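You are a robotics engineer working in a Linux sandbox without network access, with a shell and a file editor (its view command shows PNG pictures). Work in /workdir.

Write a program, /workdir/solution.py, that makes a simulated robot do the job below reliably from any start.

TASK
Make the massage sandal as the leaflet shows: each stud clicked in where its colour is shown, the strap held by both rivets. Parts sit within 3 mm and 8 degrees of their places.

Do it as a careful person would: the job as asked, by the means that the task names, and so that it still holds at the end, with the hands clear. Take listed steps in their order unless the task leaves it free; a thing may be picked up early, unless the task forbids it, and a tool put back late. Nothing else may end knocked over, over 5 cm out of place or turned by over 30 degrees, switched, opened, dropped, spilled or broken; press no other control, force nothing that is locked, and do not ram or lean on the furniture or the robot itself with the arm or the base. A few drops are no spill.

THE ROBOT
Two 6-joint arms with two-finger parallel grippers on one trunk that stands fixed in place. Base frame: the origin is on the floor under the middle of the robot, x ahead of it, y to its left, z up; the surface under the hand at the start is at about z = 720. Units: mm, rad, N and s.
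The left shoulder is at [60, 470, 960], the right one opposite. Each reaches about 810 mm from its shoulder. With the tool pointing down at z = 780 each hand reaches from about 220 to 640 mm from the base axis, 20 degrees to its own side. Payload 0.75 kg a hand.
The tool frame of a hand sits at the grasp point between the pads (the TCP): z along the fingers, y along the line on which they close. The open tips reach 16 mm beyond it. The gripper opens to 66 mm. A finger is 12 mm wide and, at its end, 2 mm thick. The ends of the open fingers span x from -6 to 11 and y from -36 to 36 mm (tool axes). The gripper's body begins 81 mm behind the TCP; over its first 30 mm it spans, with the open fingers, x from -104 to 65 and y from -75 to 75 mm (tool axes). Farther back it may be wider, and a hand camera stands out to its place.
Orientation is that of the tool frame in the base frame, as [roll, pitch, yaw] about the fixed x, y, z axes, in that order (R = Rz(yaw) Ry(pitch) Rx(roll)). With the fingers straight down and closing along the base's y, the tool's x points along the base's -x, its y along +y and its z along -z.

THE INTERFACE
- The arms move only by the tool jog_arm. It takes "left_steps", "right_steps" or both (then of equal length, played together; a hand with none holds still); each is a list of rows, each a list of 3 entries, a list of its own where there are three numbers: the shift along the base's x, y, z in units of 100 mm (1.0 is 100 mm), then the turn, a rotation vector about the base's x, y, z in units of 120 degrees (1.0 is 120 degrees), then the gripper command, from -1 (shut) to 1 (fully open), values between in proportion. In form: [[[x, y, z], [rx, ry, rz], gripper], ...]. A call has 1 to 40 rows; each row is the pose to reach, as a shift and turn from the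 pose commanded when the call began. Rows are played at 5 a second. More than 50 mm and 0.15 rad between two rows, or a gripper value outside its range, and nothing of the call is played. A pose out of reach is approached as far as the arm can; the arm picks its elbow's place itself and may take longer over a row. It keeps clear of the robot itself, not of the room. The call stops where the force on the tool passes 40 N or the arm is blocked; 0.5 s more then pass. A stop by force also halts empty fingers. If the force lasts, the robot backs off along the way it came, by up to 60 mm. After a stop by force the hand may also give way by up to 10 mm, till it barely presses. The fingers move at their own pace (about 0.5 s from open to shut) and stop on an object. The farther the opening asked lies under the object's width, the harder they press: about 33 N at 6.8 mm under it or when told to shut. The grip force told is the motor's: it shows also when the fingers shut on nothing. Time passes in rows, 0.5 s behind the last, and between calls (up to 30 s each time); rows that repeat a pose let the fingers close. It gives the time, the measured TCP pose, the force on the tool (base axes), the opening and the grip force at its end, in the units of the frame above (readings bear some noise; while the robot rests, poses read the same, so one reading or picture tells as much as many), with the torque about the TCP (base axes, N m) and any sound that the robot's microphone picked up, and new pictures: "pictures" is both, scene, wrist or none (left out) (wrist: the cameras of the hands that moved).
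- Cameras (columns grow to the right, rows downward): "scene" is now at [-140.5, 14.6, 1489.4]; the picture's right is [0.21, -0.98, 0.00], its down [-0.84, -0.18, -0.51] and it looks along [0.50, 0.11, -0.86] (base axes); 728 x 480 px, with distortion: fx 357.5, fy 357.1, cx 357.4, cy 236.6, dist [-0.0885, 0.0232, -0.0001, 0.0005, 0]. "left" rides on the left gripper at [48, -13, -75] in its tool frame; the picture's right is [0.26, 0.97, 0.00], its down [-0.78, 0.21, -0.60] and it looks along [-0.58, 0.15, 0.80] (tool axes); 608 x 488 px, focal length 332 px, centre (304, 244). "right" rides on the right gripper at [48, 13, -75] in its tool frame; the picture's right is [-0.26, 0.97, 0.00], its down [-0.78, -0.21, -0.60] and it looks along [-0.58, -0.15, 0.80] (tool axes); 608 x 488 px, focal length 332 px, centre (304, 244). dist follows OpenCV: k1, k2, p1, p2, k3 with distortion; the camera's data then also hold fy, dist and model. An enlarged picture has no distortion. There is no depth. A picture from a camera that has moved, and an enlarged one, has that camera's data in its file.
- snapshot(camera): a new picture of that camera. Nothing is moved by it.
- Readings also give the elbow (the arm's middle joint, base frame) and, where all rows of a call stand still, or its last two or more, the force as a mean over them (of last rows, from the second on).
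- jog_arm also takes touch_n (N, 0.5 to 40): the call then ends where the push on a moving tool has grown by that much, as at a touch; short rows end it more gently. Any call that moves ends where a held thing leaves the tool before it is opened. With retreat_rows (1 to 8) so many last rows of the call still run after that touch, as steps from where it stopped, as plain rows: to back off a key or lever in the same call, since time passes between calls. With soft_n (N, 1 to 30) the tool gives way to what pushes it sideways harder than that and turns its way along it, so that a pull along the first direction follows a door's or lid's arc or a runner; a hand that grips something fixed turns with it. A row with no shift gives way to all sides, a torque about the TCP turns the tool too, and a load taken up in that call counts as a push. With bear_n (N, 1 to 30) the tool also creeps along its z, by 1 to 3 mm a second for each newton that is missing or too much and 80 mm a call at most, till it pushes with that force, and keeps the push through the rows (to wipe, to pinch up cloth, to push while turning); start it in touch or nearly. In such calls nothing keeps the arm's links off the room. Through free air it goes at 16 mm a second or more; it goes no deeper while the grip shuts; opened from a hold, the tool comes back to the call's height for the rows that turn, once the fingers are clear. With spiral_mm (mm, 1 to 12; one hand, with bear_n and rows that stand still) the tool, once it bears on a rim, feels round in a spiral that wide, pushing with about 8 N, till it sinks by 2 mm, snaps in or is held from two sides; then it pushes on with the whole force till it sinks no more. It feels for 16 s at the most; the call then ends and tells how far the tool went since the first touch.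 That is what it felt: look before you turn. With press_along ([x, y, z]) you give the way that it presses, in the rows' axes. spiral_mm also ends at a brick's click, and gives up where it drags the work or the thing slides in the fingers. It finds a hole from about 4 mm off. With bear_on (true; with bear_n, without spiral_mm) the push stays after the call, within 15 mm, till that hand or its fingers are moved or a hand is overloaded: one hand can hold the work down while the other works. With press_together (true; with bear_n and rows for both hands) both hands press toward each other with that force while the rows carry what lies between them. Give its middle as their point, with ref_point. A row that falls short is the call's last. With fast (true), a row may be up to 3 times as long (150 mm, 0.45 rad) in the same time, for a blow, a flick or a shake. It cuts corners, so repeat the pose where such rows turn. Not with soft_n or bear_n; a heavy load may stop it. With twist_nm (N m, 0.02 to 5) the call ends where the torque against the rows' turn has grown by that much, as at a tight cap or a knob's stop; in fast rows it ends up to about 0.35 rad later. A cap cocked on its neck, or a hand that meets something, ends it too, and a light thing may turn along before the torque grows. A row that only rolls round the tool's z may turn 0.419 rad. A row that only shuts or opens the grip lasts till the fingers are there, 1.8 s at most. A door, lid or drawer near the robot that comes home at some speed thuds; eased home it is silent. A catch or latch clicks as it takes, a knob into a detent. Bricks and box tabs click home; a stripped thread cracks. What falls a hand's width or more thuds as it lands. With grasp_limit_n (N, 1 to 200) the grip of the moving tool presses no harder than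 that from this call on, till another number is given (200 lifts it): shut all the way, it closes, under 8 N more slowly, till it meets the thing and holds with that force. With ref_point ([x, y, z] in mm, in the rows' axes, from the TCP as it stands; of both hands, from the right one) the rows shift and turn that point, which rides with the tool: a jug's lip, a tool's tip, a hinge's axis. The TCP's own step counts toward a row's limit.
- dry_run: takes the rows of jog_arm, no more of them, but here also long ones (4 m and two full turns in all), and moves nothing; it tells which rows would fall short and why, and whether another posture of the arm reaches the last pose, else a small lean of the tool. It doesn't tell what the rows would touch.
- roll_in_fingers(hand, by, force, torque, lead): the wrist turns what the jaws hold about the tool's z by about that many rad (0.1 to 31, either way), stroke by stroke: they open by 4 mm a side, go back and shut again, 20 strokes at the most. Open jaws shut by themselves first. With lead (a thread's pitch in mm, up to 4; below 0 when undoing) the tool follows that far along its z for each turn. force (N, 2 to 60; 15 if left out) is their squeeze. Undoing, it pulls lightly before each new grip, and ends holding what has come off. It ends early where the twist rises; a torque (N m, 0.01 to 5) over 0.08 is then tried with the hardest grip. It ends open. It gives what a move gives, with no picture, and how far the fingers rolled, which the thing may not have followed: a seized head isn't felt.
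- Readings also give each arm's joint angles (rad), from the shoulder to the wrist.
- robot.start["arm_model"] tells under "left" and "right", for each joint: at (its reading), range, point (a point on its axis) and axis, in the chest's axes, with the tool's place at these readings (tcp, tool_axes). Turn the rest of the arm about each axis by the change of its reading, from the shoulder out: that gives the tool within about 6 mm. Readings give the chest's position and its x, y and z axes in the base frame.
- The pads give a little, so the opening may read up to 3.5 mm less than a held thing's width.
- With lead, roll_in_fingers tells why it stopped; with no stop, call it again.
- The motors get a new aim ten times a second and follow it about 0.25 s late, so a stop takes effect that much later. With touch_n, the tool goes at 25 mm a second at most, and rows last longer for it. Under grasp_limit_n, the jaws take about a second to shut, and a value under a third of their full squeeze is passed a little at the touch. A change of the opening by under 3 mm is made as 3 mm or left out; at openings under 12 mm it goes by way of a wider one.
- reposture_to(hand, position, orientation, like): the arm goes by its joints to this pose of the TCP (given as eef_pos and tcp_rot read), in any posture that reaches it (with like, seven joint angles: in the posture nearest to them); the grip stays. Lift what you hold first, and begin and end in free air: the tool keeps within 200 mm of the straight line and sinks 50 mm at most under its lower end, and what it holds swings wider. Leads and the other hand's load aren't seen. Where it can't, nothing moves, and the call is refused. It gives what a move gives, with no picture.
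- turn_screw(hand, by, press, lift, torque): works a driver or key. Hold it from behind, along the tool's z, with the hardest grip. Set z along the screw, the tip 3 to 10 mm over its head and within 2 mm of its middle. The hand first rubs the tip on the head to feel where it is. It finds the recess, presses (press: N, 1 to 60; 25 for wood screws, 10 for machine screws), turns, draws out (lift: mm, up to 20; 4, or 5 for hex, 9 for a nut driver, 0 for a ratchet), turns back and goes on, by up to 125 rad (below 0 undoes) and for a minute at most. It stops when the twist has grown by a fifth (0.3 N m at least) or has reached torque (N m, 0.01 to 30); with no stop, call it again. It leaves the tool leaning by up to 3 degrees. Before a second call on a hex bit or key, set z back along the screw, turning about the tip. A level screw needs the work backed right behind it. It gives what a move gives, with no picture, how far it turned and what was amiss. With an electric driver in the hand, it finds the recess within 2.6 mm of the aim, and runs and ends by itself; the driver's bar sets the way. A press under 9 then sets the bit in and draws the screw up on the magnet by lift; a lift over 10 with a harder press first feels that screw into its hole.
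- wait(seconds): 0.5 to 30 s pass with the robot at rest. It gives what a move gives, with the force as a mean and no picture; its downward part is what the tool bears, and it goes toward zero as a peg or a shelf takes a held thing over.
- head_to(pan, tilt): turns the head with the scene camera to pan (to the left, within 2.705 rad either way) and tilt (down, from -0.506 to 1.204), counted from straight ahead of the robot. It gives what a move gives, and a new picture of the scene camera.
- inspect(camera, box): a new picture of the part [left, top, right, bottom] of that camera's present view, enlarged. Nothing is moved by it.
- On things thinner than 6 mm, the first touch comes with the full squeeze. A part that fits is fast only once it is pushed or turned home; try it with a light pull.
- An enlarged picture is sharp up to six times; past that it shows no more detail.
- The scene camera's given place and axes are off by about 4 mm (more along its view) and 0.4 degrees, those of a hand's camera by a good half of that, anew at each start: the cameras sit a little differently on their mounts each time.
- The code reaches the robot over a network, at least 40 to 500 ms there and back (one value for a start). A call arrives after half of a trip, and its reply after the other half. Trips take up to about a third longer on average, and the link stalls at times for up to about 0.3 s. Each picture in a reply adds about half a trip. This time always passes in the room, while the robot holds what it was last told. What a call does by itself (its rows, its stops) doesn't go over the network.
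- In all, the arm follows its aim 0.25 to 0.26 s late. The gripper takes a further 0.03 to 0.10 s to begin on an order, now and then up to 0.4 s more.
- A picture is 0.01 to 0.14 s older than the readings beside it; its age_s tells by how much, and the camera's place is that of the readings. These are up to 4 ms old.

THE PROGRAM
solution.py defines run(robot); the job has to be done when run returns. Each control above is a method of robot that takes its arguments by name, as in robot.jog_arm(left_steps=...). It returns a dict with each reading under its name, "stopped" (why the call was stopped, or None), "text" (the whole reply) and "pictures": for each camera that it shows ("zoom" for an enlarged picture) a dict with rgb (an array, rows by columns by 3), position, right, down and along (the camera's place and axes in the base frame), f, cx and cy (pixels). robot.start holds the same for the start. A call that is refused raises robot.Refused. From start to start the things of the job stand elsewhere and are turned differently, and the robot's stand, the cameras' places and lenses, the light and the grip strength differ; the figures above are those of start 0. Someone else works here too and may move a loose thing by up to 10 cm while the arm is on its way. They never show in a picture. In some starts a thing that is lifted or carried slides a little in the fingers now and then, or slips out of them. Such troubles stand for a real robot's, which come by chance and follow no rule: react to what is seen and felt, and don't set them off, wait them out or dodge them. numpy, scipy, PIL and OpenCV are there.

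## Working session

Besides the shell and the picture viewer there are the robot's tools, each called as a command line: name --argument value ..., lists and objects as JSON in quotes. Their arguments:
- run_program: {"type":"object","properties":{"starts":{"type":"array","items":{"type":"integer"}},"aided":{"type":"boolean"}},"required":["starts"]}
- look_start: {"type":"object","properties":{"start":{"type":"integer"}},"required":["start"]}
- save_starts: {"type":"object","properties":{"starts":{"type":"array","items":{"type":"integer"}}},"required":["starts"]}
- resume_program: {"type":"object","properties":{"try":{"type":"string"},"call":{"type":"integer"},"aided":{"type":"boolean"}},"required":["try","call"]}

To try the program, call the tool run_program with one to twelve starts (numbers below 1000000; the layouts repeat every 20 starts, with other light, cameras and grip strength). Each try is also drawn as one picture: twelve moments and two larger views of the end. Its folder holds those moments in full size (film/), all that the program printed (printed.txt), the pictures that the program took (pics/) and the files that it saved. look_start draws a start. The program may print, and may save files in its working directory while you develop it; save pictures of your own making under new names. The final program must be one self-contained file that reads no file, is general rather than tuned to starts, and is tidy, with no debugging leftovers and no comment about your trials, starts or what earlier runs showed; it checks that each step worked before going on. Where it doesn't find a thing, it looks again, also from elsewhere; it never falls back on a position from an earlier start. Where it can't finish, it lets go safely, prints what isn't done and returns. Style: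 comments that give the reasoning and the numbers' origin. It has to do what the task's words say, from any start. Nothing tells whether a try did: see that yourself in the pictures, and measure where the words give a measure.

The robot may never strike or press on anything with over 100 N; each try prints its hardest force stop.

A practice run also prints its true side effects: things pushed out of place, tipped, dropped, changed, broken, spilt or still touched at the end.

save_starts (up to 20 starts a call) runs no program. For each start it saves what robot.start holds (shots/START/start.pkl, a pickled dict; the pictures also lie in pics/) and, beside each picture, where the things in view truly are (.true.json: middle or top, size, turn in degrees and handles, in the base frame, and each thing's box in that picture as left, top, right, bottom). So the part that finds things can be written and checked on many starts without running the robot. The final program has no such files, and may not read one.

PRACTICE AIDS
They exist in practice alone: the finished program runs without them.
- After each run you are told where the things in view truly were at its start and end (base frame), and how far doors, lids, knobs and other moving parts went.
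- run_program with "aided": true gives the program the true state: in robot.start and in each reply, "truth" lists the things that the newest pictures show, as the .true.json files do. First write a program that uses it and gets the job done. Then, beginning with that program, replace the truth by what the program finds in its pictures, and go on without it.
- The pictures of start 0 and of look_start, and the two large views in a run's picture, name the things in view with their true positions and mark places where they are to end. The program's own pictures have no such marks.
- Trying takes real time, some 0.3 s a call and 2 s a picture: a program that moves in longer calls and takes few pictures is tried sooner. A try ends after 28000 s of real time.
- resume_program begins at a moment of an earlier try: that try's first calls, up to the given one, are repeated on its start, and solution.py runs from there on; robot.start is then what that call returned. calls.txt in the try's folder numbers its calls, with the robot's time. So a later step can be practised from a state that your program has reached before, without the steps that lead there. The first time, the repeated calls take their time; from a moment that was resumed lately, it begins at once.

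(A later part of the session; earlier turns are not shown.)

```bash
cd /workdir && cat src/b_vision.py
```

```text
# ---------------------------------------------------------------- pictures
class View:
    """An undistorted picture and its camera's place in some frame."""

    def __init__(self, picture, position=np.zeros(3), axes=np.eye(3)):
        """Position and axes are those of the wanted frame in the base frame."""
        self.rgb = np.asarray(picture['rgb'], np.float32)
        self.f = float(picture['f'])
        self.centre = np.array([picture['cx'], picture['cy']]) - 0.5   # to pixel middles
        self.size = np.array(self.rgb.shape[1::-1])
        u, _, v = np.linalg.svd(np.array([picture[k] for k in ('right', 'down', 'along')], float).T)
        self.origin, self.axes = axes.T @ (picture['position'] - position), axes.T @ u @ v
        self.masks = {}

    def depth(self, points):
        return (points - self.origin) @ self.axes[:, 2]

    def project(self, points):
        v = (points - self.origin) @ self.axes
        return self.centre + self.f * v[..., :2] / np.maximum(v[..., 2:], 1.0)

    def ray(self, pixel):
        d = (np.asarray(pixel, float) - self.centre) / self.f
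        return np.concatenate([d, np.ones(d.shape[:-1] + (1,))], -1) @ self.axes.T

    def on_level(self, pixel, z):
        d = self.ray(pixel)
        return self.origin + d * (z - self.origin[2]) / d[..., 2:]

    def scale(self, points):
        """Pixels per mm at these points."""
        return self.f / np.maximum(self.depth(points), 1.0)

    def inside(self, pixels, margin=0):
        return np.all((pixels >= margin) & (pixels < self.size - margin), -1)

    def sample(self, pixels, image=None):
        """The picture, or an image of its size, at a table of pixels."""
        return cv2.remap(np.asarray(self.rgb if image is None else image, np.float32), pixels.astype(np.float32),
                         None, cv2.INTER_LINEAR, borderMode=cv2.BORDER_REPLICATE)

    def zoom_box(self, point, width):
        """The part of the picture that is width mm wide round a point; sharp up to six times."""
        half = np.clip(width * self.scale(point) / self.size[0], 1 / 6, 0.98) * self.size / 2
        middle = np.clip(self.project(point), half, self.size - half)
        return np.r_[middle - half, middle + half].astype(int).tolist()

    def mask(self, colour):
        """Pixels of this colour, told by ratios so that shade does not matter.

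        With a = log(R/G) and b = log(B/G), grey is at (0, 0), wood on the line
        b = -1.5 a, yellow and brass near (0.3, -1.2), red at (1.1, -0.1) and blue
        at (-0.5, 0.5). The limits lie about a third of the way to each."""
        if not self.masks:
            logs = np.log(cv2.GaussianBlur(self.rgb, (0, 0), 0.9) + 8)
            a = logs[..., 0] - logs[..., 1] + 0.04      # the board's grey is a little blue
            b = logs[..., 2] - logs[..., 1] - 0.02
            yellow = (-b - 1.6 * a > 0.2) & (b < -0.4) & (a > 0.05)
            self.masks = {'yellow': yellow, 'brass': yellow,
                          'red': (a + 0.66 * b > 0.33) & (a > 0.4),
                          'blue': (b - a > 0.45) & (b > 0.2),
                          'wood': (a > 0.13) & (b < -0.16) & (np.abs(b + 1.5 * a) < 0.22)}
        return self.masks[colour]

    def rims(self, colour, gap):
        """The rims of the patches of this colour, with highlights up to gap pixels wide filled."""
        size = 2 * int(gap / 2 + 0.5) + 1
        mask = cv2.morphologyEx(self.mask(colour).astype(np.uint8), cv2.MORPH_CLOSE,
                                cv2.getStructuringElement(cv2.MORPH_ELLIPSE, (size, size)))
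        return [c[:, 0] for c in cv2.findContours(mask, cv2.RETR_EXTERNAL, cv2.CHAIN_APPROX_NONE)[0]]


class Hull:
    """The silhouette of convex points: its corners and the outward normal of the side after each."""

    def __init__(self, view, points):
        pixels = view.project(points)
        self.order = cv2.convexHull(pixels.astype(np.float32), returnPoints=False)[:, 0]
        self.corners = pixels[self.order]
        self.sides = np.concatenate([self.corners[1:], self.corners[:1]]) - self.corners
        self.normals = self.sides[:, ::-1] * [1, -1] / (norm(self.sides)[:, None] + 1e-9)

    def outside(self, pixels):
        """How far pixels lie outside (inside: below 0)."""
        return (pixels @ self.normals.T - (self.corners * self.normals).sum(1)).max(-1)

    def paint(self, image, corner=0, value=1):
        return cv2.fillConvexPoly(image, np.int32(np.clip(self.corners - corner, -3e4, 3e4) * 16), value, shift=4)


def solve(residuals, start, spread, rounds=12):
    """Robust least squares with a prior: the parameters lie within spread of 0.

    Residuals are in units of their noise; far ones count less (Cauchy weights),
    with a scale that shrinks as the fit settles. Returns parameters and residuals."""
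    x = np.array(start, float)
    r = residuals(x)
    for _ in range(rounds if len(r) else 0):
        jacobian = np.array([(residuals(x + step) - r) / 0.004 for step in np.diag(spread * 0.004)]).T
        weight = 1 / (1 + (r / max(2.0, 2.5 * np.median(np.abs(r)))) ** 2)
        normal = jacobian.T @ (weight[:, None] * jacobian) + np.eye(len(x))
        step = np.linalg.solve(normal, -jacobian.T @ (weight * r) - x / spread)
        step *= min(1.0, 1.5 / (norm(step) + 1e-9))
        x = x + step * spread
        r = residuals(x)
        if norm(step) < 0.003:
            break
    return x, r


def shifted(pose, pivot, x):
    """A pose after a turn by x[3:] about the pivot and a shift by x[:3], both in its own axes."""
    position, axes = pose
    rotation = turn(axes @ x[3:])
    return pivot + axes @ x[:3] + rotation @ (position - pivot), rotation @ axes


# ---------------------------------------------------------------- poses from edges
def outline(view, pieces, pose, hidden):
    """The points of a thing's silhouette that nothing hides.

    Returns them in the thing's frame, their normals in the picture and their pieces' numbers."""
    placed = [piece.at(*pose) for piece in pieces]
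    shown = [k for k, points in enumerate(placed)
             if view.depth(points).min() > 10 and view.inside(view.project(points), -100).any()]
    hulls = {k: Hull(view, placed[k]) for k in shown}
    depths = {k: view.depth(placed[k]).mean() for k in shown}
    covers = [Hull(view, points) for points in hidden]
    found = [(np.zeros((0, 3)), np.zeros((0, 2)), np.zeros(0, int))]
    for k, hull in hulls.items():
        if pieces[k].colour is None:
            continue
        scale, lengths = view.f / depths[k], norm(hull.sides)
        places = np.arange(0, lengths.sum() - 1e-6, max(0.6 * scale, 2))
        side = np.searchsorted(np.cumsum(lengths), places)
        share = 1 - ((np.cumsum(lengths)[side] - places) / (lengths[side] + 1e-9))[:, None]
        corners = pieces[k].points[hull.order]
        points = corners[side] + (np.roll(corners, -1, 0) - corners)[side] * share
        pixels = view.project(pose[0] + points @ pose[1].T)
        clear = view.inside(pixels, 6)
        # A piece of the same colour blots an edge out even from behind.
        others = [hulls[j] for j in shown if j != k and pieces[j].solid
                  and (depths[j] < depths[k] or pieces[j].colour == pieces[k].colour)]
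        for cover in covers + others:
            clear[clear] = cover.outside(pixels[clear]) > max(0.5 * scale, 1)
        found.append((points[clear], hull.normals[side[clear]], np.full(clear.sum(), k)))
    return [np.concatenate(column) for column in zip(*found)]


def nearest_edges(view, pixels, normals, reach, tints):
    """For each pixel the best edge of its tint within reach along its normal, and its strength."""
    steps = np.maximum(0.5, reach / 14)[:, None] * np.arange(-24, 25)
    lines = pixels[:, None] + normals[:, None] * steps[..., None]
    tangents = (normals[:, ::-1] * [1, -1])[:, None] * np.clip(reach / 4, 0.3, 1)[:, None, None]
    colours = sum(view.sample(lines + tangents * shift) for shift in (-3, -1, 1, 3)) / 4
    logs = np.log(colours + 12)
    jump = logs[:, :-6] - logs[:, 6:]
    # In deep shade hue fades, so any step in brightness counts a little as well.
    strength = np.maximum((jump * tints[:, None]).sum(2) + 0.15 * np.abs(jump.mean(2)), 0)
    best = (strength * np.exp(-0.5 * (steps[:, 3:-3] / reach[:, None]) ** 2)).argmax(1)
    rows = np.arange(len(pixels))[:, None]
    window = np.clip(best[:, None] + np.arange(-2, 9), 0, steps.shape[1] - 1)
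    colours, steps = colours[rows, window], steps[rows, window]
    rise = np.maximum((np.diff(colours, axis=1) * (colours[:, -1:] - colours[:, :1])).sum(2), 1e-3) ** 2
    offset = ((steps[:, 1:] + steps[:, :-1]) / 2 * rise).sum(1) / rise.sum(1)
    return pixels + normals * offset[:, None], strength[rows[:, 0], best]


def trace(views, pieces, pose, pivot, spread, hidden=(), reaches=(1.5, 0.8, 0.4, 0.3)):
    """Refines a pose on the pictures' edges, which are sought within reaches (mm) in turn.

    The pose may be off by spread (three shifts, three turns about the pivot). Returns it,
    and for each piece how many points of its outline show and how many lie on an edge."""
    x, tints = np.zeros(6), np.array([TINTS[piece.colour or 'dark'] for piece in pieces])
    shown = good = np.zeros(len(pieces))
    for reach in reaches:
        found, (position, axes) = [], shifted(pose, pivot, x)
        for view in views:
            points, normals, numbers = outline(view, pieces, (position, axes), hidden)
            if len(points):
                placed = position + points @ axes.T
                scale = view.scale(placed)
                edges, strength = nearest_edges(view, view.project(placed), normals,
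                                                np.maximum(reach * scale, 1.5), tints[numbers])
                noise = np.maximum(0.12 * scale, 0.5) + 0.08 * reach * scale
                found.append((view, points, normals / noise[:, None], edges, strength > 0.06, numbers))
        if not found:
            break

        def residuals(x):
            position, axes = shifted(pose, pivot, x)
            return np.concatenate([((view.project(position + points @ axes.T) - edges) * normals).sum(1)[sharp]
                                   for view, points, normals, edges, sharp, _ in found])

        x, r = solve(residuals, x, np.asarray(spread, float), 6)
        sharp, numbers = (np.concatenate([f[k] for f in found]) for k in (4, 5))
        shown = np.bincount(numbers, minlength=len(pieces))
        good = np.bincount(numbers[sharp], np.abs(r) < 1.3, len(pieces))
        for f, part in zip(found, np.split(np.abs(r) < 1.3, np.cumsum([f[4].sum() for f in found]))):  #DEV
            f[0].traced = {**getattr(f[0], 'traced', {}), id(pieces[0]): (f[3][f[4]], part)}  #DEV
    return shifted(pose, pivot, x), shown, good


# ---------------------------------------------------------------- studs in pictures
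class Blob:
    """A patch of one colour, with its rim found to a fraction of a pixel."""

    def __init__(self, view, rim, scale, hidden=()):
        self.view, self.scale, self.light = view, scale, view.rgb.max(2)
        self.corner = np.maximum(rim.min(0) - int(12 * scale) - 2, 0)
        span = np.minimum(rim.max(0) + int(12 * scale) + 2, view.size) - self.corner
        self.patch = cv2.fillPoly(np.zeros(span[::-1], np.uint8), [rim - self.corner], 1)
        self.middle = self.middle_of(self.patch)
        pick = np.arange(0, len(rim), max(1, len(rim) // 90))
        tangent = (np.roll(rim, -3, 0) - np.roll(rim, 3, 0))[pick] + 1e-6
        outward = tangent[:, ::-1] * [-1, 1] / norm(tangent)[:, None]
        # The true edge is where the colour is half way from the inside's to the outside's.
        colours = view.sample(rim[pick, None] + outward[:, None] * np.linspace(-3.5, 3.5, 15)[:, None])
        inner, outer = colours[:, :2].mean(1), colours[:, -2:].mean(1)
        contrast = inner - outer
        contrast -= 0.7 * contrast.mean(1, keepdims=True)       # shading tells less than hue
        share = ((colours - outer[:, None]) * contrast[:, None]).sum(2) / (
            ((inner - outer) * contrast).sum(1, keepdims=True) + 1e-6)
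        self.rim = rim[pick] + outward * (np.clip(share, 0, 1).sum(1) * 0.5 - 3.75)[:, None]
        # Where a finger or the picture's edge cuts the patch, its rim is no silhouette.
        self.cut, self.seen = ~view.inside(self.rim, 3), np.ones_like(self.patch)
        for cover in (Hull(view, points) for points in hidden):
            self.cut |= cover.outside(self.rim) < 0.8 * scale
            cover.paint(self.seen, self.corner, 0)
        self.seen |= self.patch

    def middle_of(self, patch):
        m = cv2.moments(patch, True)
        return np.array([m['m10'], m['m01']]) / max(m['m00'], 1) + self.corner

    def drawn(self, shape, centre, axis):
        patch = np.zeros_like(self.patch)
        for points in shape.at(centre, axis):
            Hull(self.view, points).paint(patch, self.corner)
        return patch & self.seen

    def overlap(self, shape, centre, axis):
        """Common area of patch and silhouette over their joint area."""
        drawn = self.drawn(shape, centre, axis)
        return np.count_nonzero(drawn & self.patch) / np.count_nonzero(drawn | self.patch)

    def misfit(self, shape, centre, axis):
        """Distances in mm from the rim to the shape's silhouette."""
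        d = np.minimum(*[Hull(self.view, points).outside(self.rim) for points in shape.at(centre, axis)])
        return np.where(self.cut, np.maximum(d, 0), d) / self.scale

    def align(self, shape, axis, depth, leeway):
        """Where a stud with this axis covers the patch; its size may change depth by leeway mm."""
        view = self.view
        centre = view.origin + view.ray(self.middle) * depth + axis * shape.height * 0.35
        drawn = self.drawn(shape, centre, axis)
        centre = centre + (view.ray(self.middle) - view.ray(self.middle_of(drawn))) * depth
        farther = depth * (np.sqrt(np.count_nonzero(drawn) / np.count_nonzero(self.patch)) - 1)
        return centre + view.ray(self.middle) * np.clip(farther, -leeway, leeway)

    def fit(self, shape, centre, axis, shift, swing):
        """The pose within shift (mm) and swing (rad) of a rough one whose silhouette fits best."""
        axes, pivot = axes_along(axis), centre - axis * shape.height / 2

        def pose(x):
            tilted = unit(axes @ np.r_[x[3:], 1])
            return pivot + x[:3] + tilted * shape.height / 2, tilted

        x, _ = solve(lambda x: self.misfit(shape, *pose(x)) / max(0.15, 0.5 / self.scale),
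                     np.zeros(5), np.array([shift] * 3 + [swing] * 2), 6)
        return pose(x)

    def shading(self, shape, centre, axis):
        """How badly light from above explains the patch's brightness, as a share of its mean.

        This tells a dome from an underside with its stem, which look alike in outline."""
        view, axes = self.view, axes_along(axis)
        points, normals = centre + shape.skin @ axes.T, shape.normals @ axes.T
        pixels, sight = view.project(points), unit(view.origin - centre)
        head, pin = (Hull(view, p).outside(pixels) for p in shape.at(centre, axis))
        covered = (pin < 0) & ~shape.on_pin if axis @ sight > 0 else (head < 0) & shape.on_pin
        weight = np.maximum(normals @ sight - 0.15, 0) * shape.areas * ~covered * (np.minimum(head, pin) < -0.3 * self.scale)
        light = view.sample(pixels[None], self.light)[0]
        weight *= view.sample(pixels[None] - self.corner, self.seen)[0] > 0.5
        terms = np.c_[np.ones(len(light)), normals[:, 2]]
        factors = np.linalg.lstsq(terms * weight[:, None] ** 0.5, light * weight ** 0.5, rcond=None)[0]
        model = terms @ factors if factors[1] > 0 else np.average(light, weights=weight + 1e-9)
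        return np.average(np.abs(light - model), weights=weight + 1e-9) / np.average(light, weights=weight + 1e-9)

    def identify(self, kind, axes, depth, leeway):
        """Tries a stud with these axes, and refines the likeliest of each sort.

        Returns the best one's flaw (about its misfit in mm), centre and axis."""
        shape, fine, tried = SHAPES[kind], [], []
        rough = [(self.align(shape, axis, depth, leeway), axis) for axis in axes]
        rough = sorted(((self.overlap(shape, *pose), pose) for pose in rough), key=lambda r: -r[0])
        for k, (overlap, (centre, axis)) in enumerate(rough):
            upright = abs(axis[2]) > 0.95
            if overlap > rough[0][0] - 0.12 and (upright or len(tried) < 5) and not any(
                    angle_between(axis, a) < 0.4 for a in tried):
                tried.append(axis)
                pose = self.fit(shape, centre, axis, leeway / 2, 0.04)
                misfit = np.minimum(np.abs(self.misfit(shape, *pose)), 1.5)
                flaw = np.sqrt(np.mean(misfit ** 2)) + 2 * (1 - self.overlap(shape, *pose))
                # Brass mirrors its surroundings, so its shading tells little.
                flaw += self.shading(shape, *pose) * (1 if kind == 'brass' else 5)
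                fine.append((flaw, self.align(shape, axis, depth, leeway), axis) if upright else (flaw, *pose))
        return min(fine, key=lambda f: f[0])

    def kind(self, colour):
        """Plastic is evenly bright; brass is dull, with a glint about twice as bright."""
        light = self.light[tuple((np.argwhere(self.patch) + self.corner[::-1]).T)]
        glints = np.median(light) < 0.62 * np.percentile(light, 97)
        return colour if colour not in ('yellow', 'brass') else 'brass' if glints else 'yellow'

    def on_wood(self):
        """Whether there is wood nearly all round, from 2 to 4 mm off."""
        gap = cv2.distanceTransform(1 - self.patch, cv2.DIST_L2, 3) / self.scale
        ring = np.argwhere((gap > 2) & (gap < 4) & (self.seen > 0)) + self.corner[::-1]
        return len(ring) > 0 and self.view.mask('wood')[tuple(ring.T)].mean() > 0.7


def find_blobs(view, colour, scale, hidden=()):
    """Patches of this colour that are about as large as a stud (90 to 350 mm2) at that scale."""
    return [Blob(view, rim, scale, hidden) for rim in view.rims(colour, 0.8 * scale)
            if 35 < cv2.contourArea(rim) / scale ** 2 < 900]


def resting_axes():
    """How a stud can rest: on its stem, on its dome, on its side, or propped on stem or dome."""
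    return [-UP, UP] + [heading(a) * np.cos(slope) + UP * np.sin(slope)
                        for slope, count in ((0, 24), (-0.6, 12), (0.42, 12))
                        for a in np.linspace(0, 2 * np.pi, count, endpoint=False)]


# ---------------------------------------------------------------- marks on the sole
COLOURS = ('dark', 'red', 'yellow', 'blue')


def find_holes(view, widest):
    """Dark spots with wood all round: column, row and half length in pixels."""
    red = cv2.GaussianBlur(view.rgb[..., 0], (0, 0), 0.6)
    lit = cv2.morphologyEx(red, cv2.MORPH_CLOSE, np.ones((widest, widest), np.uint8))
    wood = view.mask('wood')
    count, labels, stats, _ = cv2.connectedComponentsWithStats((red < 0.55 * lit).astype(np.uint8))
    for k in range(1, count):
        x, y, w, h, area = stats[k]
        if area < 6 or area > widest ** 2 or min(x, y) < 4 or np.any([x + w, y + h] > view.size - 4):
            continue
        part = np.s_[y - 4:y + h + 4, x - 4:x + w + 4]
        core = (labels[part] == k).astype(np.uint8)
        near = cv2.dilate(core, np.ones((5, 5))) > 0
        ring = (cv2.dilate(core, np.ones((9, 9))) > 0) & ~near
        if wood[part][ring].mean() < 0.85:
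            continue
        light, dark = 0.85 * np.median(red[part][ring]), 1.25 * np.median(red[part][core > 0])
        weight = (np.clip((light - red[part]) / max(light - dark, 5), 0, 1) * near).ravel()
        pixels = np.mgrid[part][::-1].reshape(2, -1)
        if weight.sum() < 5:
            continue
        short, long = 2 * np.sqrt(np.abs(np.linalg.eigvalsh(np.cov(pixels, aweights=weight, bias=True))))
        if weight.sum() > 0.75 * np.pi * short * long or short < 2:       # an ellipse is full
            yield (*np.average(pixels, 1, weight), long)


def find_spots(view, widest, hidden=()):
    """Holes and whole stud heads: column, row, radius and colour's number, largest first."""
    spots = [(*spot, 0) for spot in find_holes(view, widest)]
    covers = [Hull(view, points) for points in hidden]
    for number in (1, 2, 3):
        for rim in view.rims(COLOURS[number], 3):
            m = cv2.moments(rim)
            if (m['m00'] > max(50, 0.88 * cv2.contourArea(cv2.convexHull(rim))) and view.inside(rim, 2).all()
                    and all((cover.outside(rim) < 0).mean() < 0.15 for cover in covers)):
                spots.append((m['m10'] / m['m00'], m['m01'] / m['m00'], np.sqrt(m['m00'] / np.pi) + 0.5, number))
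    return np.array(sorted(spots, key=lambda s: -s[2])).reshape(-1, 4)


def match_spots(view, spots, marks, pose, pivot, spread):
    """The pose of a pattern of marks (rows of place, radius, colour's number), from a rough one.

    Each way to pair the largest spots with marks is followed up as a Kalman filter
    would, and the one that explains most spots wins. Returns the pose and the marks seen."""
    spread = np.asarray(spread, float)

    def predict(x):
        position, axes = shifted(pose, pivot, x)
        points = position + marks[:, :3] @ axes.T
        return np.c_[view.project(points), marks[:, 3] * view.scale(points)]

    def linear(x):
        y = predict(x)
        return y, np.stack([(predict(x + d) - y) / 0.002 for d in np.diag(spread * 0.002)], -1)

    # A head is no ball, so its patch tells its middle and size less well than a hole's does.
    noise = 0.5 + spots[:, 2:3] * np.where(spots[:, 3:] > 0, [0.08, 0.08, 0.14], [0.05, 0.05, 0.12])

    def update(x, pairs):
        s, m = np.array(pairs).T
        for _ in range(3):
            y, jacobian = linear(x)
            j = (jacobian[m] / noise[s, :, None]).reshape(-1, 6)
            r = ((spots[s, :3] - y[m]) / noise[s]).ravel()
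            covariance = np.linalg.inv(j.T @ j + np.eye(6))
            step = covariance @ (j.T @ r - x / spread)
            x = x + step * spread
            if norm(step) < 0.05:
                break
        return x, covariance, y + jacobian @ step, jacobian, norm(r - j @ step) ** 2 + norm(x / spread) ** 2

    def distances(k, covariance, y, jacobian):
        s = jacobian @ covariance @ jacobian.transpose(0, 2, 1) + np.diag(noise[k] ** 2)
        d = np.einsum('hi,hij,hj->h', spots[k, :3] - y, np.linalg.pinv(s), spots[k, :3] - y)
        return np.where((marks[:, 4] == spots[k, 3]) & view.inside(y[:, :2], -400), d, np.inf)

    tracks = [(0.0, [], (np.zeros(6), np.eye(6), *linear(np.zeros(6)), 0.0))]
    for k in range(min(len(spots), 28)):
        grown = list(tracks)
        for _, pairs, state in tracks:
            d = distances(k, *state[1:4])
            for m in np.argsort(d)[:3]:
                if d[m] < 16 and m not in [p[1] for p in pairs]:
                    new = update(state[0], pairs + [(k, m)])
                    grown.append((new[4] - 12 * (len(pairs) + 1), pairs + [(k, m)], new))
        grown.sort(key=lambda t: t[0])
        tracks = [t for t in grown[:8] if t[0] < grown[0][0] + 30]
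    _, pairs, state = tracks[0]
    return shifted(pose, pivot, state[0]), [m for _, m in pairs]


# ---------------------------------------------------------------- the strap's stitches
def find_stitches(view, scale):
    """The middles of small cream-coloured ridges."""
    light = cv2.GaussianBlur(view.rgb[..., :2].mean(2), (0, 0), 0.6) + 10
    kernel = cv2.getStructuringElement(cv2.MORPH_ELLIPSE, (2 * int(1.1 * scale) + 3,) * 2)
    ridge = np.log(light / cv2.morphologyEx(light, cv2.MORPH_OPEN, kernel))
    mask = (ridge > 0.2) & (ridge > 0.62 * cv2.dilate(ridge, kernel))
    _, labels, stats, middles = cv2.connectedComponentsWithStats(mask.astype(np.uint8))
    warm = np.bincount(labels.ravel(), (view.rgb[..., 0] - view.rgb[..., 2]).ravel()) > 0
    return middles[warm & (stats[:, 4] > 0.2 * scale ** 2) & (stats[:, 4] < 8 * scale ** 2)]


def match_stitches(view, pose, spread, hidden):
    """The strap's pose from a rough one, and by how much the stitches found outweigh those missed.

    It first lays the seams over the stitches. A fit that is some stitches off along
    the seams looks nearly as good, so these are all tried."""
    spread, pivot = np.asarray(spread, float), pose[0] + pose[1] @ STRAP_MIDDLE
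    scale, covers = view.scale(pivot), [Hull(view, points) for points in hidden]
    spots, marks = find_stitches(view, scale), STITCHES.reshape(-1, 3)
    along = np.gradient(STITCHES, axis=1).reshape(-1, 3)
    outward = np.cross(along, (1, 0, -SLOPE))
    if len(spots) < 8:
        return pose, 0

    def project(x, points=marks):
        position, axes = shifted(pose, pivot, x)
        return view.project(position + points @ axes.T)

    def distances(x):
        """From each spot to each stitch that should show, in mm; and these stitches' numbers."""
        (position, axes), pixels = shifted(pose, pivot, x), project(x)
        sight = (view.origin - position) @ axes - marks
        clear = ((sight * outward).sum(1) > 0.3 * norm(sight) * norm(outward)) & view.inside(pixels, 4)
        for cover in covers:
            clear &= cover.outside(pixels) > 2 * scale
        return norm(spots[:, None] - pixels[clear]) / scale, np.flatnonzero(clear)

    def fit(x, reach, slide=None):
        d, numbers = distances(x)
        near = d.min(1, initial=np.inf) < reach
        if near.sum() < 8:
            return x
        found, numbers = spots[near], numbers[d.argmin(1)[near]]
        if slide is None:
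            across = (project(x, marks + along) - project(x))[numbers, ::-1] * [1, -1]
            across /= norm(across)[:, None] * reach * scale / 4
            return solve(lambda x: ((project(x)[numbers] - found) * across).sum(1), x, spread, 4)[0]
        numbers = numbers // 40 * 40 + np.clip(numbers % 40 + slide, 0, 39)
        return solve(lambda x: (project(x)[numbers] - found).ravel() / (0.12 * scale), x, spread, 6)[0]

    def score(x):
        misses = distances(x)[0].min(0)
        return (1.5 * np.exp(-0.5 * (misses / 0.3) ** 2) - 0.5).sum()

    # Every pair of a spot and a stitch votes for a shift of the picture.
    votes = (spots[:, None] - project(np.zeros(6))[distances(np.zeros(6))[1]]).reshape(-1, 2) / scale
    reach = int(3.5 * spread[:3].max())
    tally = np.histogram2d(*votes.T, 2 * reach + 1, [(-reach - 0.5, reach + 0.5)] * 2)[0]
    shift = np.array(np.unravel_index(cv2.GaussianBlur(tally, (0, 0), 1.5).argmax(), tally.shape)) - reach
    x = np.r_[view.axes[:, :2] @ shift @ pose[1], 0, 0, 0]
    for reach in (6, 4, 2.5, 2):
        x = fit(x, reach)
    x = max((fit(fit(fit(x, 2, slide), 1.2, 0), 0.7, 0) for slide in range(-4, 5)), key=score)
    view.traced = {**getattr(view, 'traced', {}), 1: (project(x)[distances(x)[1]], distances(x)[0].min(0) < 0.4)}  #DEV
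    return shifted(pose, pivot, x), score(x)
```

```bash
cd /workdir && cat src/c_arm.py
```

```text
# ---------------------------------------------------------------- the arm
# Link lengths and joint ranges are those of robot.start['arm_model']. The left arm
# mirrors the right one. Joints: waist, shoulder, elbow, forearm roll, wrist, hand roll.
UPPER_ARM, FOREARM, HAND, CRANK = 305.9, 300.0, 199.8, 0.1974
# The ranges less a margin for sag. The wrist stays bent one way, because near
# straight the two rolls line up and the arm cannot follow a pose.
LOWEST = np.array([-2.9, -1.7, 0.55, -2.85, 0.38, -2.9])
HIGHEST = np.array([2.9, 1.17, 3.0, 2.85, 2.1, 2.9])
# A joint follows only once its aim leads it by about this much (rad), and it yields
# to a load with this stiffness (N m per rad). Both show in the arm's readings.
FRICTION_BAND = np.array([0.0018, 0.020, 0.0062, 0.001, 0.001, 0.001])
STIFFNESS = np.array([500.0, 130.0, 1600.0, 55.0, 100.0, 20.0])
TIP = np.array([2.8, 0.0, 16.0])        # middle of the fingers' ends in the tool frame
TIP_HALF = 4.6                          # half of their width there
FULL_OPENING = 66.0
STILL = (np.zeros(3), np.zeros(3))      # a row that holds the pose


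def sag(q):
    """How far the arm's own weight turns each joint off its aim (rad): lever over stiffness."""
    s, c = np.sin(q[1] + q[2]), np.cos(q[1] + q[2])
    return np.array([0, 0.025 * np.sin(q[1] + CRANK) + 0.008 * s, 0.007 * s, -0.008 * s * np.sin(q[3]) * np.sin(q[4]),
                     0.008 * (c * np.sin(q[4]) + s * np.cos(q[3]) * np.cos(q[4])), 0])


def finger_section(z):
    """A finger is a wedge: its least x, greatest x and thickness at this z of the tool frame."""
    share = min((16 - z) / 61, 1.15)
    return -1.8 - 22.2 * share, 7.4 + 19.6 * share, 2 + 26 * share


def finger_hull(side, opening):
    """Its inner face recedes by a tenth of the distance from the tip."""
    return np.concatenate([box((low, high), side * (opening / 2 + np.array([0.1 * (16 - z), thick])), (z,))
                           for z in (16, -45) for low, high, thick in [finger_section(z)]])


@functools.lru_cache(None)
def hand_points(side, opening):
    """Points on the hand's lower surface in the tool frame, and their distance from the tips."""
    points = []
    for z in (16.5, 13, 9, 5, 0, -5, -11, -17, -25, -35, -45, -58, -70):
        low, high, thick = finger_section(z)
        ys = opening / 2 + np.linspace(0, thick, int(thick / 10) + 2)
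        points.append(box(np.linspace(low, high, int((high - low) / 12) + 2), np.r_[ys, -ys], (z,)))
    points += [box(np.linspace(-20, 27, 4), np.linspace(-75, 75, 11), (-81,)),              # the rail
               box((35, 50, 65), np.linspace(-18, 18, 4) - 13 * side, (-81, -95, -110)),    # the camera
               box((-104, -85, -65, -45), (-21, -7, 7, 21), (-94,)),                        # its counterpart
               box((-113,), (-21, -7, 7, 21), (-120,))]
    points = np.concatenate(points)
    return points, norm((points - TIP)[:, ::2])


# The robot keeps this clear of itself: the hand with open fingers, and the wrist.
HAND_HULL = np.r_[hand_points(0, FULL_OPENING)[0], box((-38, 38), (-28, 28), range(-205, -120, 20))]


class Link:
    """The robot and its newest reply."""

    def __init__(self, robot):
        self.robot, self.last, self.clicks = robot, dict(robot.start), 0

    def call(self, control, **arguments):
        CALLS[0] += 1  #DEV
        try:
            reply = getattr(self.robot, control)(**arguments)
        except self.robot.Refused as refusal:
            raise Failed('%s was refused: %s' % (control, refusal)) from None
        # A picture of an earlier moment must not pass for a new one.
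        self.last = {**self.last, 'pictures': {}, 'stopped': None, **reply}
        # A part snaps as it clicks in, and pops if it comes out again.
        self.clicks += sum(line.count('snap') - line.count('pop') for line in reply['text'].splitlines() if 'heard' in line)
        if 'heard' in reply['text']: log('    HEARD', [l for l in reply['text'].splitlines() if 'heard' in l])  #DEV
        return reply


class Arm:
    """One arm: its kinematics, its camera, and moves that allow for joint friction.

    The readings are off by millimetres and degrees. Whenever the hand camera sees a
    thing of known pose, offset and twist are set so that poses agree with that thing."""

    def __init__(self, link, name):
        self.link, self.name = link, name
        self.side = 1 if name == 'left' else -1
        self.shoulder = np.array(link.last['arm_model'][name]['point'][1]) + link.last['chest position']
        self.opening = FULL_OPENING
        self.lead = np.zeros(6)         # where in its friction band each joint is
        self.mount = np.zeros(3)        # how far the camera sits off its given place
        self.offset, self.twist, self.offsets = np.zeros(3), np.eye(3), [np.zeros(3)]
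        self.lens = None                # a view in the tool frame, to aim enlarged pictures by
        self.kind = self.load = None    # what it holds, and that thing's pose in the tool frame
        self.width = 0.0                # the opening that the grip settled at
        self.tries = 0                  # to set in what it holds
        self.parked = self.calibrated = False

    # -------------------------------------------------------- kinematics
    def read(self, what):
        return self.link.last[self.name + '_' + what]

    def reading(self):
        return np.array(self.read('eef_pos')), Rotation.from_euler('xyz', self.read('tcp_rot')).as_matrix()

    def pose(self):
        position, axes = self.reading()
        return position - self.offset, self.twist @ axes

    def forward(self, q):
        waist = rz(-self.side * q[0])
        forearm = waist @ ry(q[1] + q[2])
        axes = forearm @ rz(-self.side * q[3]) @ ry(q[4]) @ rz(-self.side * q[5])
        return (self.shoulder + UPPER_ARM * (waist @ ry(q[1] + CRANK))[:, 2]
                + FOREARM * forearm[:, 2] + HAND * axes[:, 2]), axes

    def inverse(self, position, axes):
        wrist = position - HAND * axes[:, 2] - self.shoulder
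        cosine = (wrist @ wrist - UPPER_ARM ** 2 - FOREARM ** 2) / (2 * UPPER_ARM * FOREARM)
        bend, azimuth = np.arccos(min(max(cosine, -1), 1)), azimuth_of(wrist)
        upper = (np.arctan2(np.hypot(*wrist[:2]), wrist[2])
                 - np.arctan2(FOREARM * np.sin(bend), UPPER_ARM + FOREARM * np.cos(bend)))
        m = (rz(azimuth) @ ry(upper + bend)).T @ axes
        return np.array([-self.side * azimuth, upper - CRANK, bend + CRANK,
                         -self.side * np.arctan2(m[1, 2], m[0, 2]), np.arctan2(np.hypot(*m[:2, 2]), m[2, 2]),
                         -self.side * np.arctan2(m[2, 1], -m[2, 0])])

    def joints(self):
        return self.inverse(*self.reading())

    def joints_for(self, position, axes):
        return self.inverse(position + self.offset, self.twist.T @ axes)

    def slack(self, position, axes):
        """How far (rad) the joints stay inside their ranges at this pose."""
        q = self.joints_for(position, axes)
        return min((q - LOWEST).min(), (HIGHEST - q).min())

    def bulk(self, opening):
        """Points of the hand and of what it holds, in the tool frame."""
        return np.concatenate([hand_points(self.side, round(opening))[0]]
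                              + [piece.at(*self.load)[::3] for piece in pieces_of(self.kind)])

    def meets_plinth(self, q, margin):
        """Whether the hand is within margin (mm) of the plinth at these joint angles."""
        position, axes = self.forward(q)
        points = position + HAND_HULL @ axes.T
        return np.any((points[:, 0] < PLINTH_FRONT + margin) & (points[:, 2] < PLINTH_TOP + margin))

    def correct(self, seen, true, rotation=np.eye(3)):
        """Makes a point that was seen at one place be at the other, and turns the tool's pose."""
        position = self.pose()[0]
        offset = self.offset + position + rotation @ (seen - position) - true
        if norm(offset - np.median(self.offsets, 0)) > 32:
            raise Failed('it is not where it was')
        self.offset, self.twist = offset, rotation @ self.twist

    def forget_correction(self):
        """A correction holds for one posture. Its usual part, the scene camera's error, stays."""
        if norm(self.offset - np.median(self.offsets, 0)) > 0:
            self.offsets.append(self.offset)
        self.offset, self.twist = np.median(self.offsets, 0), np.eye(3)

    # -------------------------------------------------------- moves
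    def jog(self, rows, pictures='none', **options):
        """Plays rows of (shift, turn) from the pose commanded so far. Returns why it stopped, if so."""
        grip = float(np.clip(2 * self.opening / FULL_OPENING - 1, -1, 1))
        steps = [[(shift / 100).tolist(), (rotation / (2 * np.pi / 3)).tolist(), grip] for shift, rotation in rows]
        self.parked = False
        stopped = self.link.call('jog_arm', pictures=pictures, **{self.name + '_steps': steps}, **options)['stopped']
        if stopped or 'spiral_mm' in options:       # these leave the aim at the pose reached
            self.lead = np.clip(sag(self.joints()), -FRICTION_BAND, FRICTION_BAND)
        if stopped: log('    STOPPED', stopped[:200])  #DEV
        if 'short' in self.link.last['text']: log('    SHORT', [l for l in self.link.last['text'].splitlines() if 'short' in l])  #DEV
        if self.kind and self.read('grip_width') < self.width * 0.6:
            self.kind = None
            raise Failed('it slipped out of the %s hand' % self.name)
        return stopped

    def play(self, aims, pace=35.0, hold=1, **options):
        """Moves the command along these joint angles, at most pace mm and 0.13 rad a row."""
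        poses = [self.forward(aims[0])]
        for a, b in zip(aims, aims[1:]):
            count = 1
            while True:
                part = [self.forward(a + (b - a) * k / count) for k in range(count + 1)]
                longest = max(max(norm(p[0] - n[0]) / pace, norm(turn_vector(n[1] @ p[1].T)) / 0.13)
                              for p, n in zip(part, part[1:]))
                if longest <= 1:
                    break
                count = max(count + 1, int(count * longest))
            poses += part[1:]
        poses += poses[-1:] * hold
        for k in range(0, len(poses) - 1, 40):
            origin, axes = poses[k]
            stopped = self.jog([(p - origin, turn_vector(a @ axes.T)) for p, a in poses[k + 1:k + 41]],
                               **(options if k + 41 >= len(poses) else dict(options, pictures='none')))
            if stopped:
                return stopped

    def aim(self):
        """The joint angles that are commanded now."""
        return self.joints() - sag(self.joints()) + self.lead

    def follow(self, path, **options):
        """Goes through these joint angles; a joint that reverses is given its friction band twice."""
        start = self.joints()
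        aims, lead, last = [self.aim()], self.lead, start
        for q in path:
            moved = np.abs(q - last) > np.minimum(0.2 * FRICTION_BAND, 0.0015)
            lead, last = np.where(moved, np.sign(q - last) * FRICTION_BAND, lead), np.where(moved, q, last)
            if len(aims) == 1:      # the bands come first, so that all joints set out together
                aims.append(start - sag(start) + lead)
            aims.append(q - sag(q) + lead)
        # The motors ignore an aim within about 1 mm of their last. A slight roll to and fro renews it.
        stopped = self.play(aims + [aims[-1] + np.eye(6)[5] * 0.03, aims[-1]], **options)
        end = self.joints()
        JLOG.write(json.dumps([self.name, CALLS[0], options.get('pace', 35), len(path)] + [np.round(x, 5).tolist() for x in (start, path[-1] - start, aims[-1] - aims[0], end - start, self.lead, self.read('force'), self.read('torque'), self.read('joint angles'))]) + '\n'); JLOG.flush()  #DEV
        if stopped:
            raise Failed('the %s arm was stopped: %s' % (self.name, stopped[:90]))
        stuck = np.clip(aims[-1] + sag(end) - end, -FRICTION_BAND, FRICTION_BAND)
        self.lead = np.where((np.abs(end - start) > 0.004) | (len(path) > 1), lead, stuck)

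    def line(self, position, axes=None, **options):
        """Goes straight to a pose."""
        here, now = self.pose()
        swing = np.zeros(3) if axes is None else turn_vector(axes @ now.T)
        count = int(max(norm(position - here) / 30, norm(swing) / 0.12)) + 1
        path = np.array([self.joints_for(here + (position - here) * k / count, turn(swing * k / count) @ now)
                         for k in range(count + 1)])
        if (np.any(path[1:] < np.minimum(LOWEST - 0.2, path[0] - 0.01)) or np.any(path[1:] > HIGHEST + 0.2)
                or np.abs(np.diff(path, axis=0)).max() > 1):
            log('    cannot', path[0], path[-1])  #DEV
            raise Failed('the %s arm cannot go that way' % self.name)
        self.follow(path[1:], **options)

    def place_of(self, point):
        """Where a point of the tool frame is."""
        position, axes = self.pose()
        return position + axes @ point

    def bring(self, point, target, axes, tolerance, **options):
        """Brings a point of the tool frame to the target, in as many moves as friction makes needed."""
        self.line(target - axes @ point, axes, **options)
        for _ in range(3):
            miss = target - self.place_of(point)
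            log('      miss', miss, self.read('force'))  #DEV
            if norm(miss * (1, 1, 0.6)) < tolerance:
                break
            # Friction alone reads as up to 15 N. More than that is something in the way.
            if self.read('force')[2] > 15 and miss[2] < 0:
                self.jog([(UP * 3, np.zeros(3))] * 2)
                break
            self.line(self.pose()[0] + miss, **options)

    def ease(self, point, target, axes=None):
        """Takes a point of the tool frame a few mm down or sideways, exactly as seen from above.

        Shoulder and elbow miss by millimetres when they reverse, so they do not. The
        wrist makes up for them, at the cost of a little height and lean."""
        q, now = self.joints(), self.pose()[1]
        (position, read), *nudged = [self.forward(q + d) for d in np.r_[np.zeros((1, 6)), np.eye(6) * 1e-4]]
        jacobian = np.array([np.r_[p - position + (a - read) @ point, turn_vector(a @ read.T)] for p, a in nudged]).T / 1e-4
        wanted = np.r_[target - self.place_of(point), np.zeros(3) if axes is None else turn_vector(axes @ now.T)]
        # How much error is borne in place (mm) and turn (rad), and how readily each joint is moved.
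        errors, moves = np.array([0.1, 0.1, 0.4, 0.015, 0.015, 0.005]), np.array([0.003, 0.05, 0.02, 0.02, 0.02, 0.05])
        least, most = np.full(6, -np.inf), np.full(6, np.inf)
        least[1] = (least if self.lead[2] > 0 else most)[2] = 0
        step = lsq_linear(np.r_[jacobian / errors[:, None], np.diag(1 / moves)], np.r_[wanted / errors, np.zeros(6)],
                          (least, most)).x
        self.follow([q + step], pace=4)
        log('      ease', self.place_of(point) - target, step * 1000, self.read('force'))  #DEV

    def rise(self, height):
        """Goes straight up; where the joints cannot do that, the shoulder alone lifts the arm."""
        position, axes = self.pose()
        if self.slack(position + UP * height, axes) > -0.15:
            self.line(position + UP * height, pace=20)
        else:
            self.follow([self.joints() - np.eye(6)[1] * height / norm((position - self.shoulder)[:2])], pace=20)

    def set_opening(self, opening, **options):
        self.opening = opening
        self.jog([STILL] * 2, **options)

    def let_go(self, gap):
        """Opens by this much on each side."""
        self.kind = None
        self.set_opening(min(self.read('grip_width') + 2 + 2 * gap, FULL_OPENING))

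    def bear(self, force, seconds):
        """Creeps down till it bears with this force."""
        self.jog([STILL] * int(5 * seconds), bear_n=force, press_along=[0, 0, -1])
        self.lead[1] = FRICTION_BAND[1]

    def feel(self):
        """Feels round for a hole with what it holds, and lets that sink in."""
        self.jog([STILL] * 5, bear_n=8, spiral_mm=3, press_along=[0, 0, -1])

    def press(self, force):
        """Pushes down till it hears a click or reads this force, and lets off again.

        A command that just lies lower would also push outward, nearly as hard, because
        the shoulder is soft and the elbow stiff. So each joint's aim is led by just
        the torque that an upright force needs."""
        start, clicks, top = self.aim(), self.link.clicks, self.pose()[0][2]
        levers = np.array([self.forward(start + d)[0][2] - self.forward(start)[0][2] for d in np.eye(6) * 1e-4]) * 10
        asked = 0.0
        while asked < 2 * force and self.link.clicks == clicks and self.pose()[0][2] > top - 25:
            more = min(7.0, force - self.read('force')[2])
            if more < 1.5 or self.meets_plinth(start - levers / STIFFNESS * (asked + more), 3):
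                break
            if self.play([start - levers / STIFFNESS * n for n in (asked, asked + more)], pace=3):
                return      # the robot has let off by itself
            asked += more
            state(self, 'press %.0f' % asked)  #DEV
        self.play([start - levers / STIFFNESS * n for n in (asked, 0)], pace=8)
        state(self, 'let off')  #DEV

    # -------------------------------------------------------- the camera
    def view(self, picture):
        view = View(picture, *self.reading())
        view.mounted = view.origin + self.mount, view.axes
        return self.carried(view)

    def carried(self, view):
        """Puts a view of this hand's camera where the hand is now taken to be."""
        view.origin, view.axes = self.place_of(view.mounted[0]), self.pose()[1] @ view.mounted[1]
        return view

    def look(self):
        pictures = self.link.last['pictures']
        if self.name not in pictures:
            pictures = self.link.call('snapshot', camera=self.name)['pictures']
        return self.view(pictures[self.name])

    def look_at(self, point, width):
        """An enlarged view that is width mm wide round a point."""
        position, axes = self.pose()
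        part = self.lens.zoom_box(axes.T @ (point - position) - self.mount, width)
        return self.view(self.link.call('inspect', camera=self.name, box=part)['pictures']['zoom'])

    def fingers(self, sides=(-1, 1)):
        position, axes = self.pose()
        return [position + finger_hull(side, self.read('grip_width')) @ axes.T for side in sides]

    def held(self):
        """The pose of what it holds."""
        return self.place_of(self.load[0]), self.pose()[1] @ self.load[1]

    def set_held(self, pose):
        position, axes = self.pose()
        self.load = axes.T @ (pose[0] - position), axes.T @ pose[1]

    def calibrate(self):
        """Finds how the camera sits on its mount from three edges of each open fingertip."""
        view = self.lens = View(self.link.call('snapshot', camera=self.name)['pictures'][self.name], *self.reading())
        y = self.read('grip_width') / 2
        edges = np.array([[(x, s * (y + d), z) for x, d, z in edge] for s in (-1, 1) for edge in (
            ((7.37, 3.76, 15.92), (9.77, 9.16, 3.92)), ((-1.83, 0, 15.92), (7.37, 0, 15.92)),
            ((-1.83, 0, 15.92), (-7.38, 1.65, 0.92)))])
        inside = np.array([(TIP[0], s * (y + 2), 5) for s in (-1, 1) for _ in range(3)])
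        light = np.log(cv2.GaussianBlur(view.rgb.mean(2), (0, 0), 0.7) + 25)

        def lines(shift):
            ends = view.project(edges - shift)
            outward = (ends[:, 1] - ends[:, 0])[:, ::-1] * [1, -1]
            outward *= np.sign((outward * (ends.mean(1) - view.project(inside - shift))).sum(1))[:, None]
            return ends, outward / norm(outward)[:, None]

        shift = np.zeros(3)
        for reach in (22, 12, 6, 3):
            ends, outward = lines(shift)
            along = ends[:, :1] + (ends[:, 1:] - ends[:, :1]) * np.linspace(0.15, 0.9, 10)[:, None]
            steps = np.arange(-reach, reach, 0.25)
            pixels = along[:, :, None] + outward[:, None, None] * steps[:, None]
            rise = np.gradient(view.sample(pixels.reshape(60, -1, 2), light), axis=1)
            rise = cv2.blur(rise, (5, 1)).reshape(6, 10, -1)
            found = along + outward[:, None] * steps[rise.argmax(2)][..., None]
            clear = rise.max(2) > 0.015
            if clear.sum() < 30:
                return False

            def residuals(x):
                ends, outward = lines(x)
                return ((found - ends[:, :1]) * outward[:, None]).sum(2)[clear] / 0.4

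            shift, r = solve(residuals, shift, np.full(3, 2.5))
        log('calibrate', self.name, shift, (np.abs(r) < 2).sum())  #DEV
        if (np.abs(r) < 2).sum() < 42:
            return False
        self.mount = shift
        return True
```

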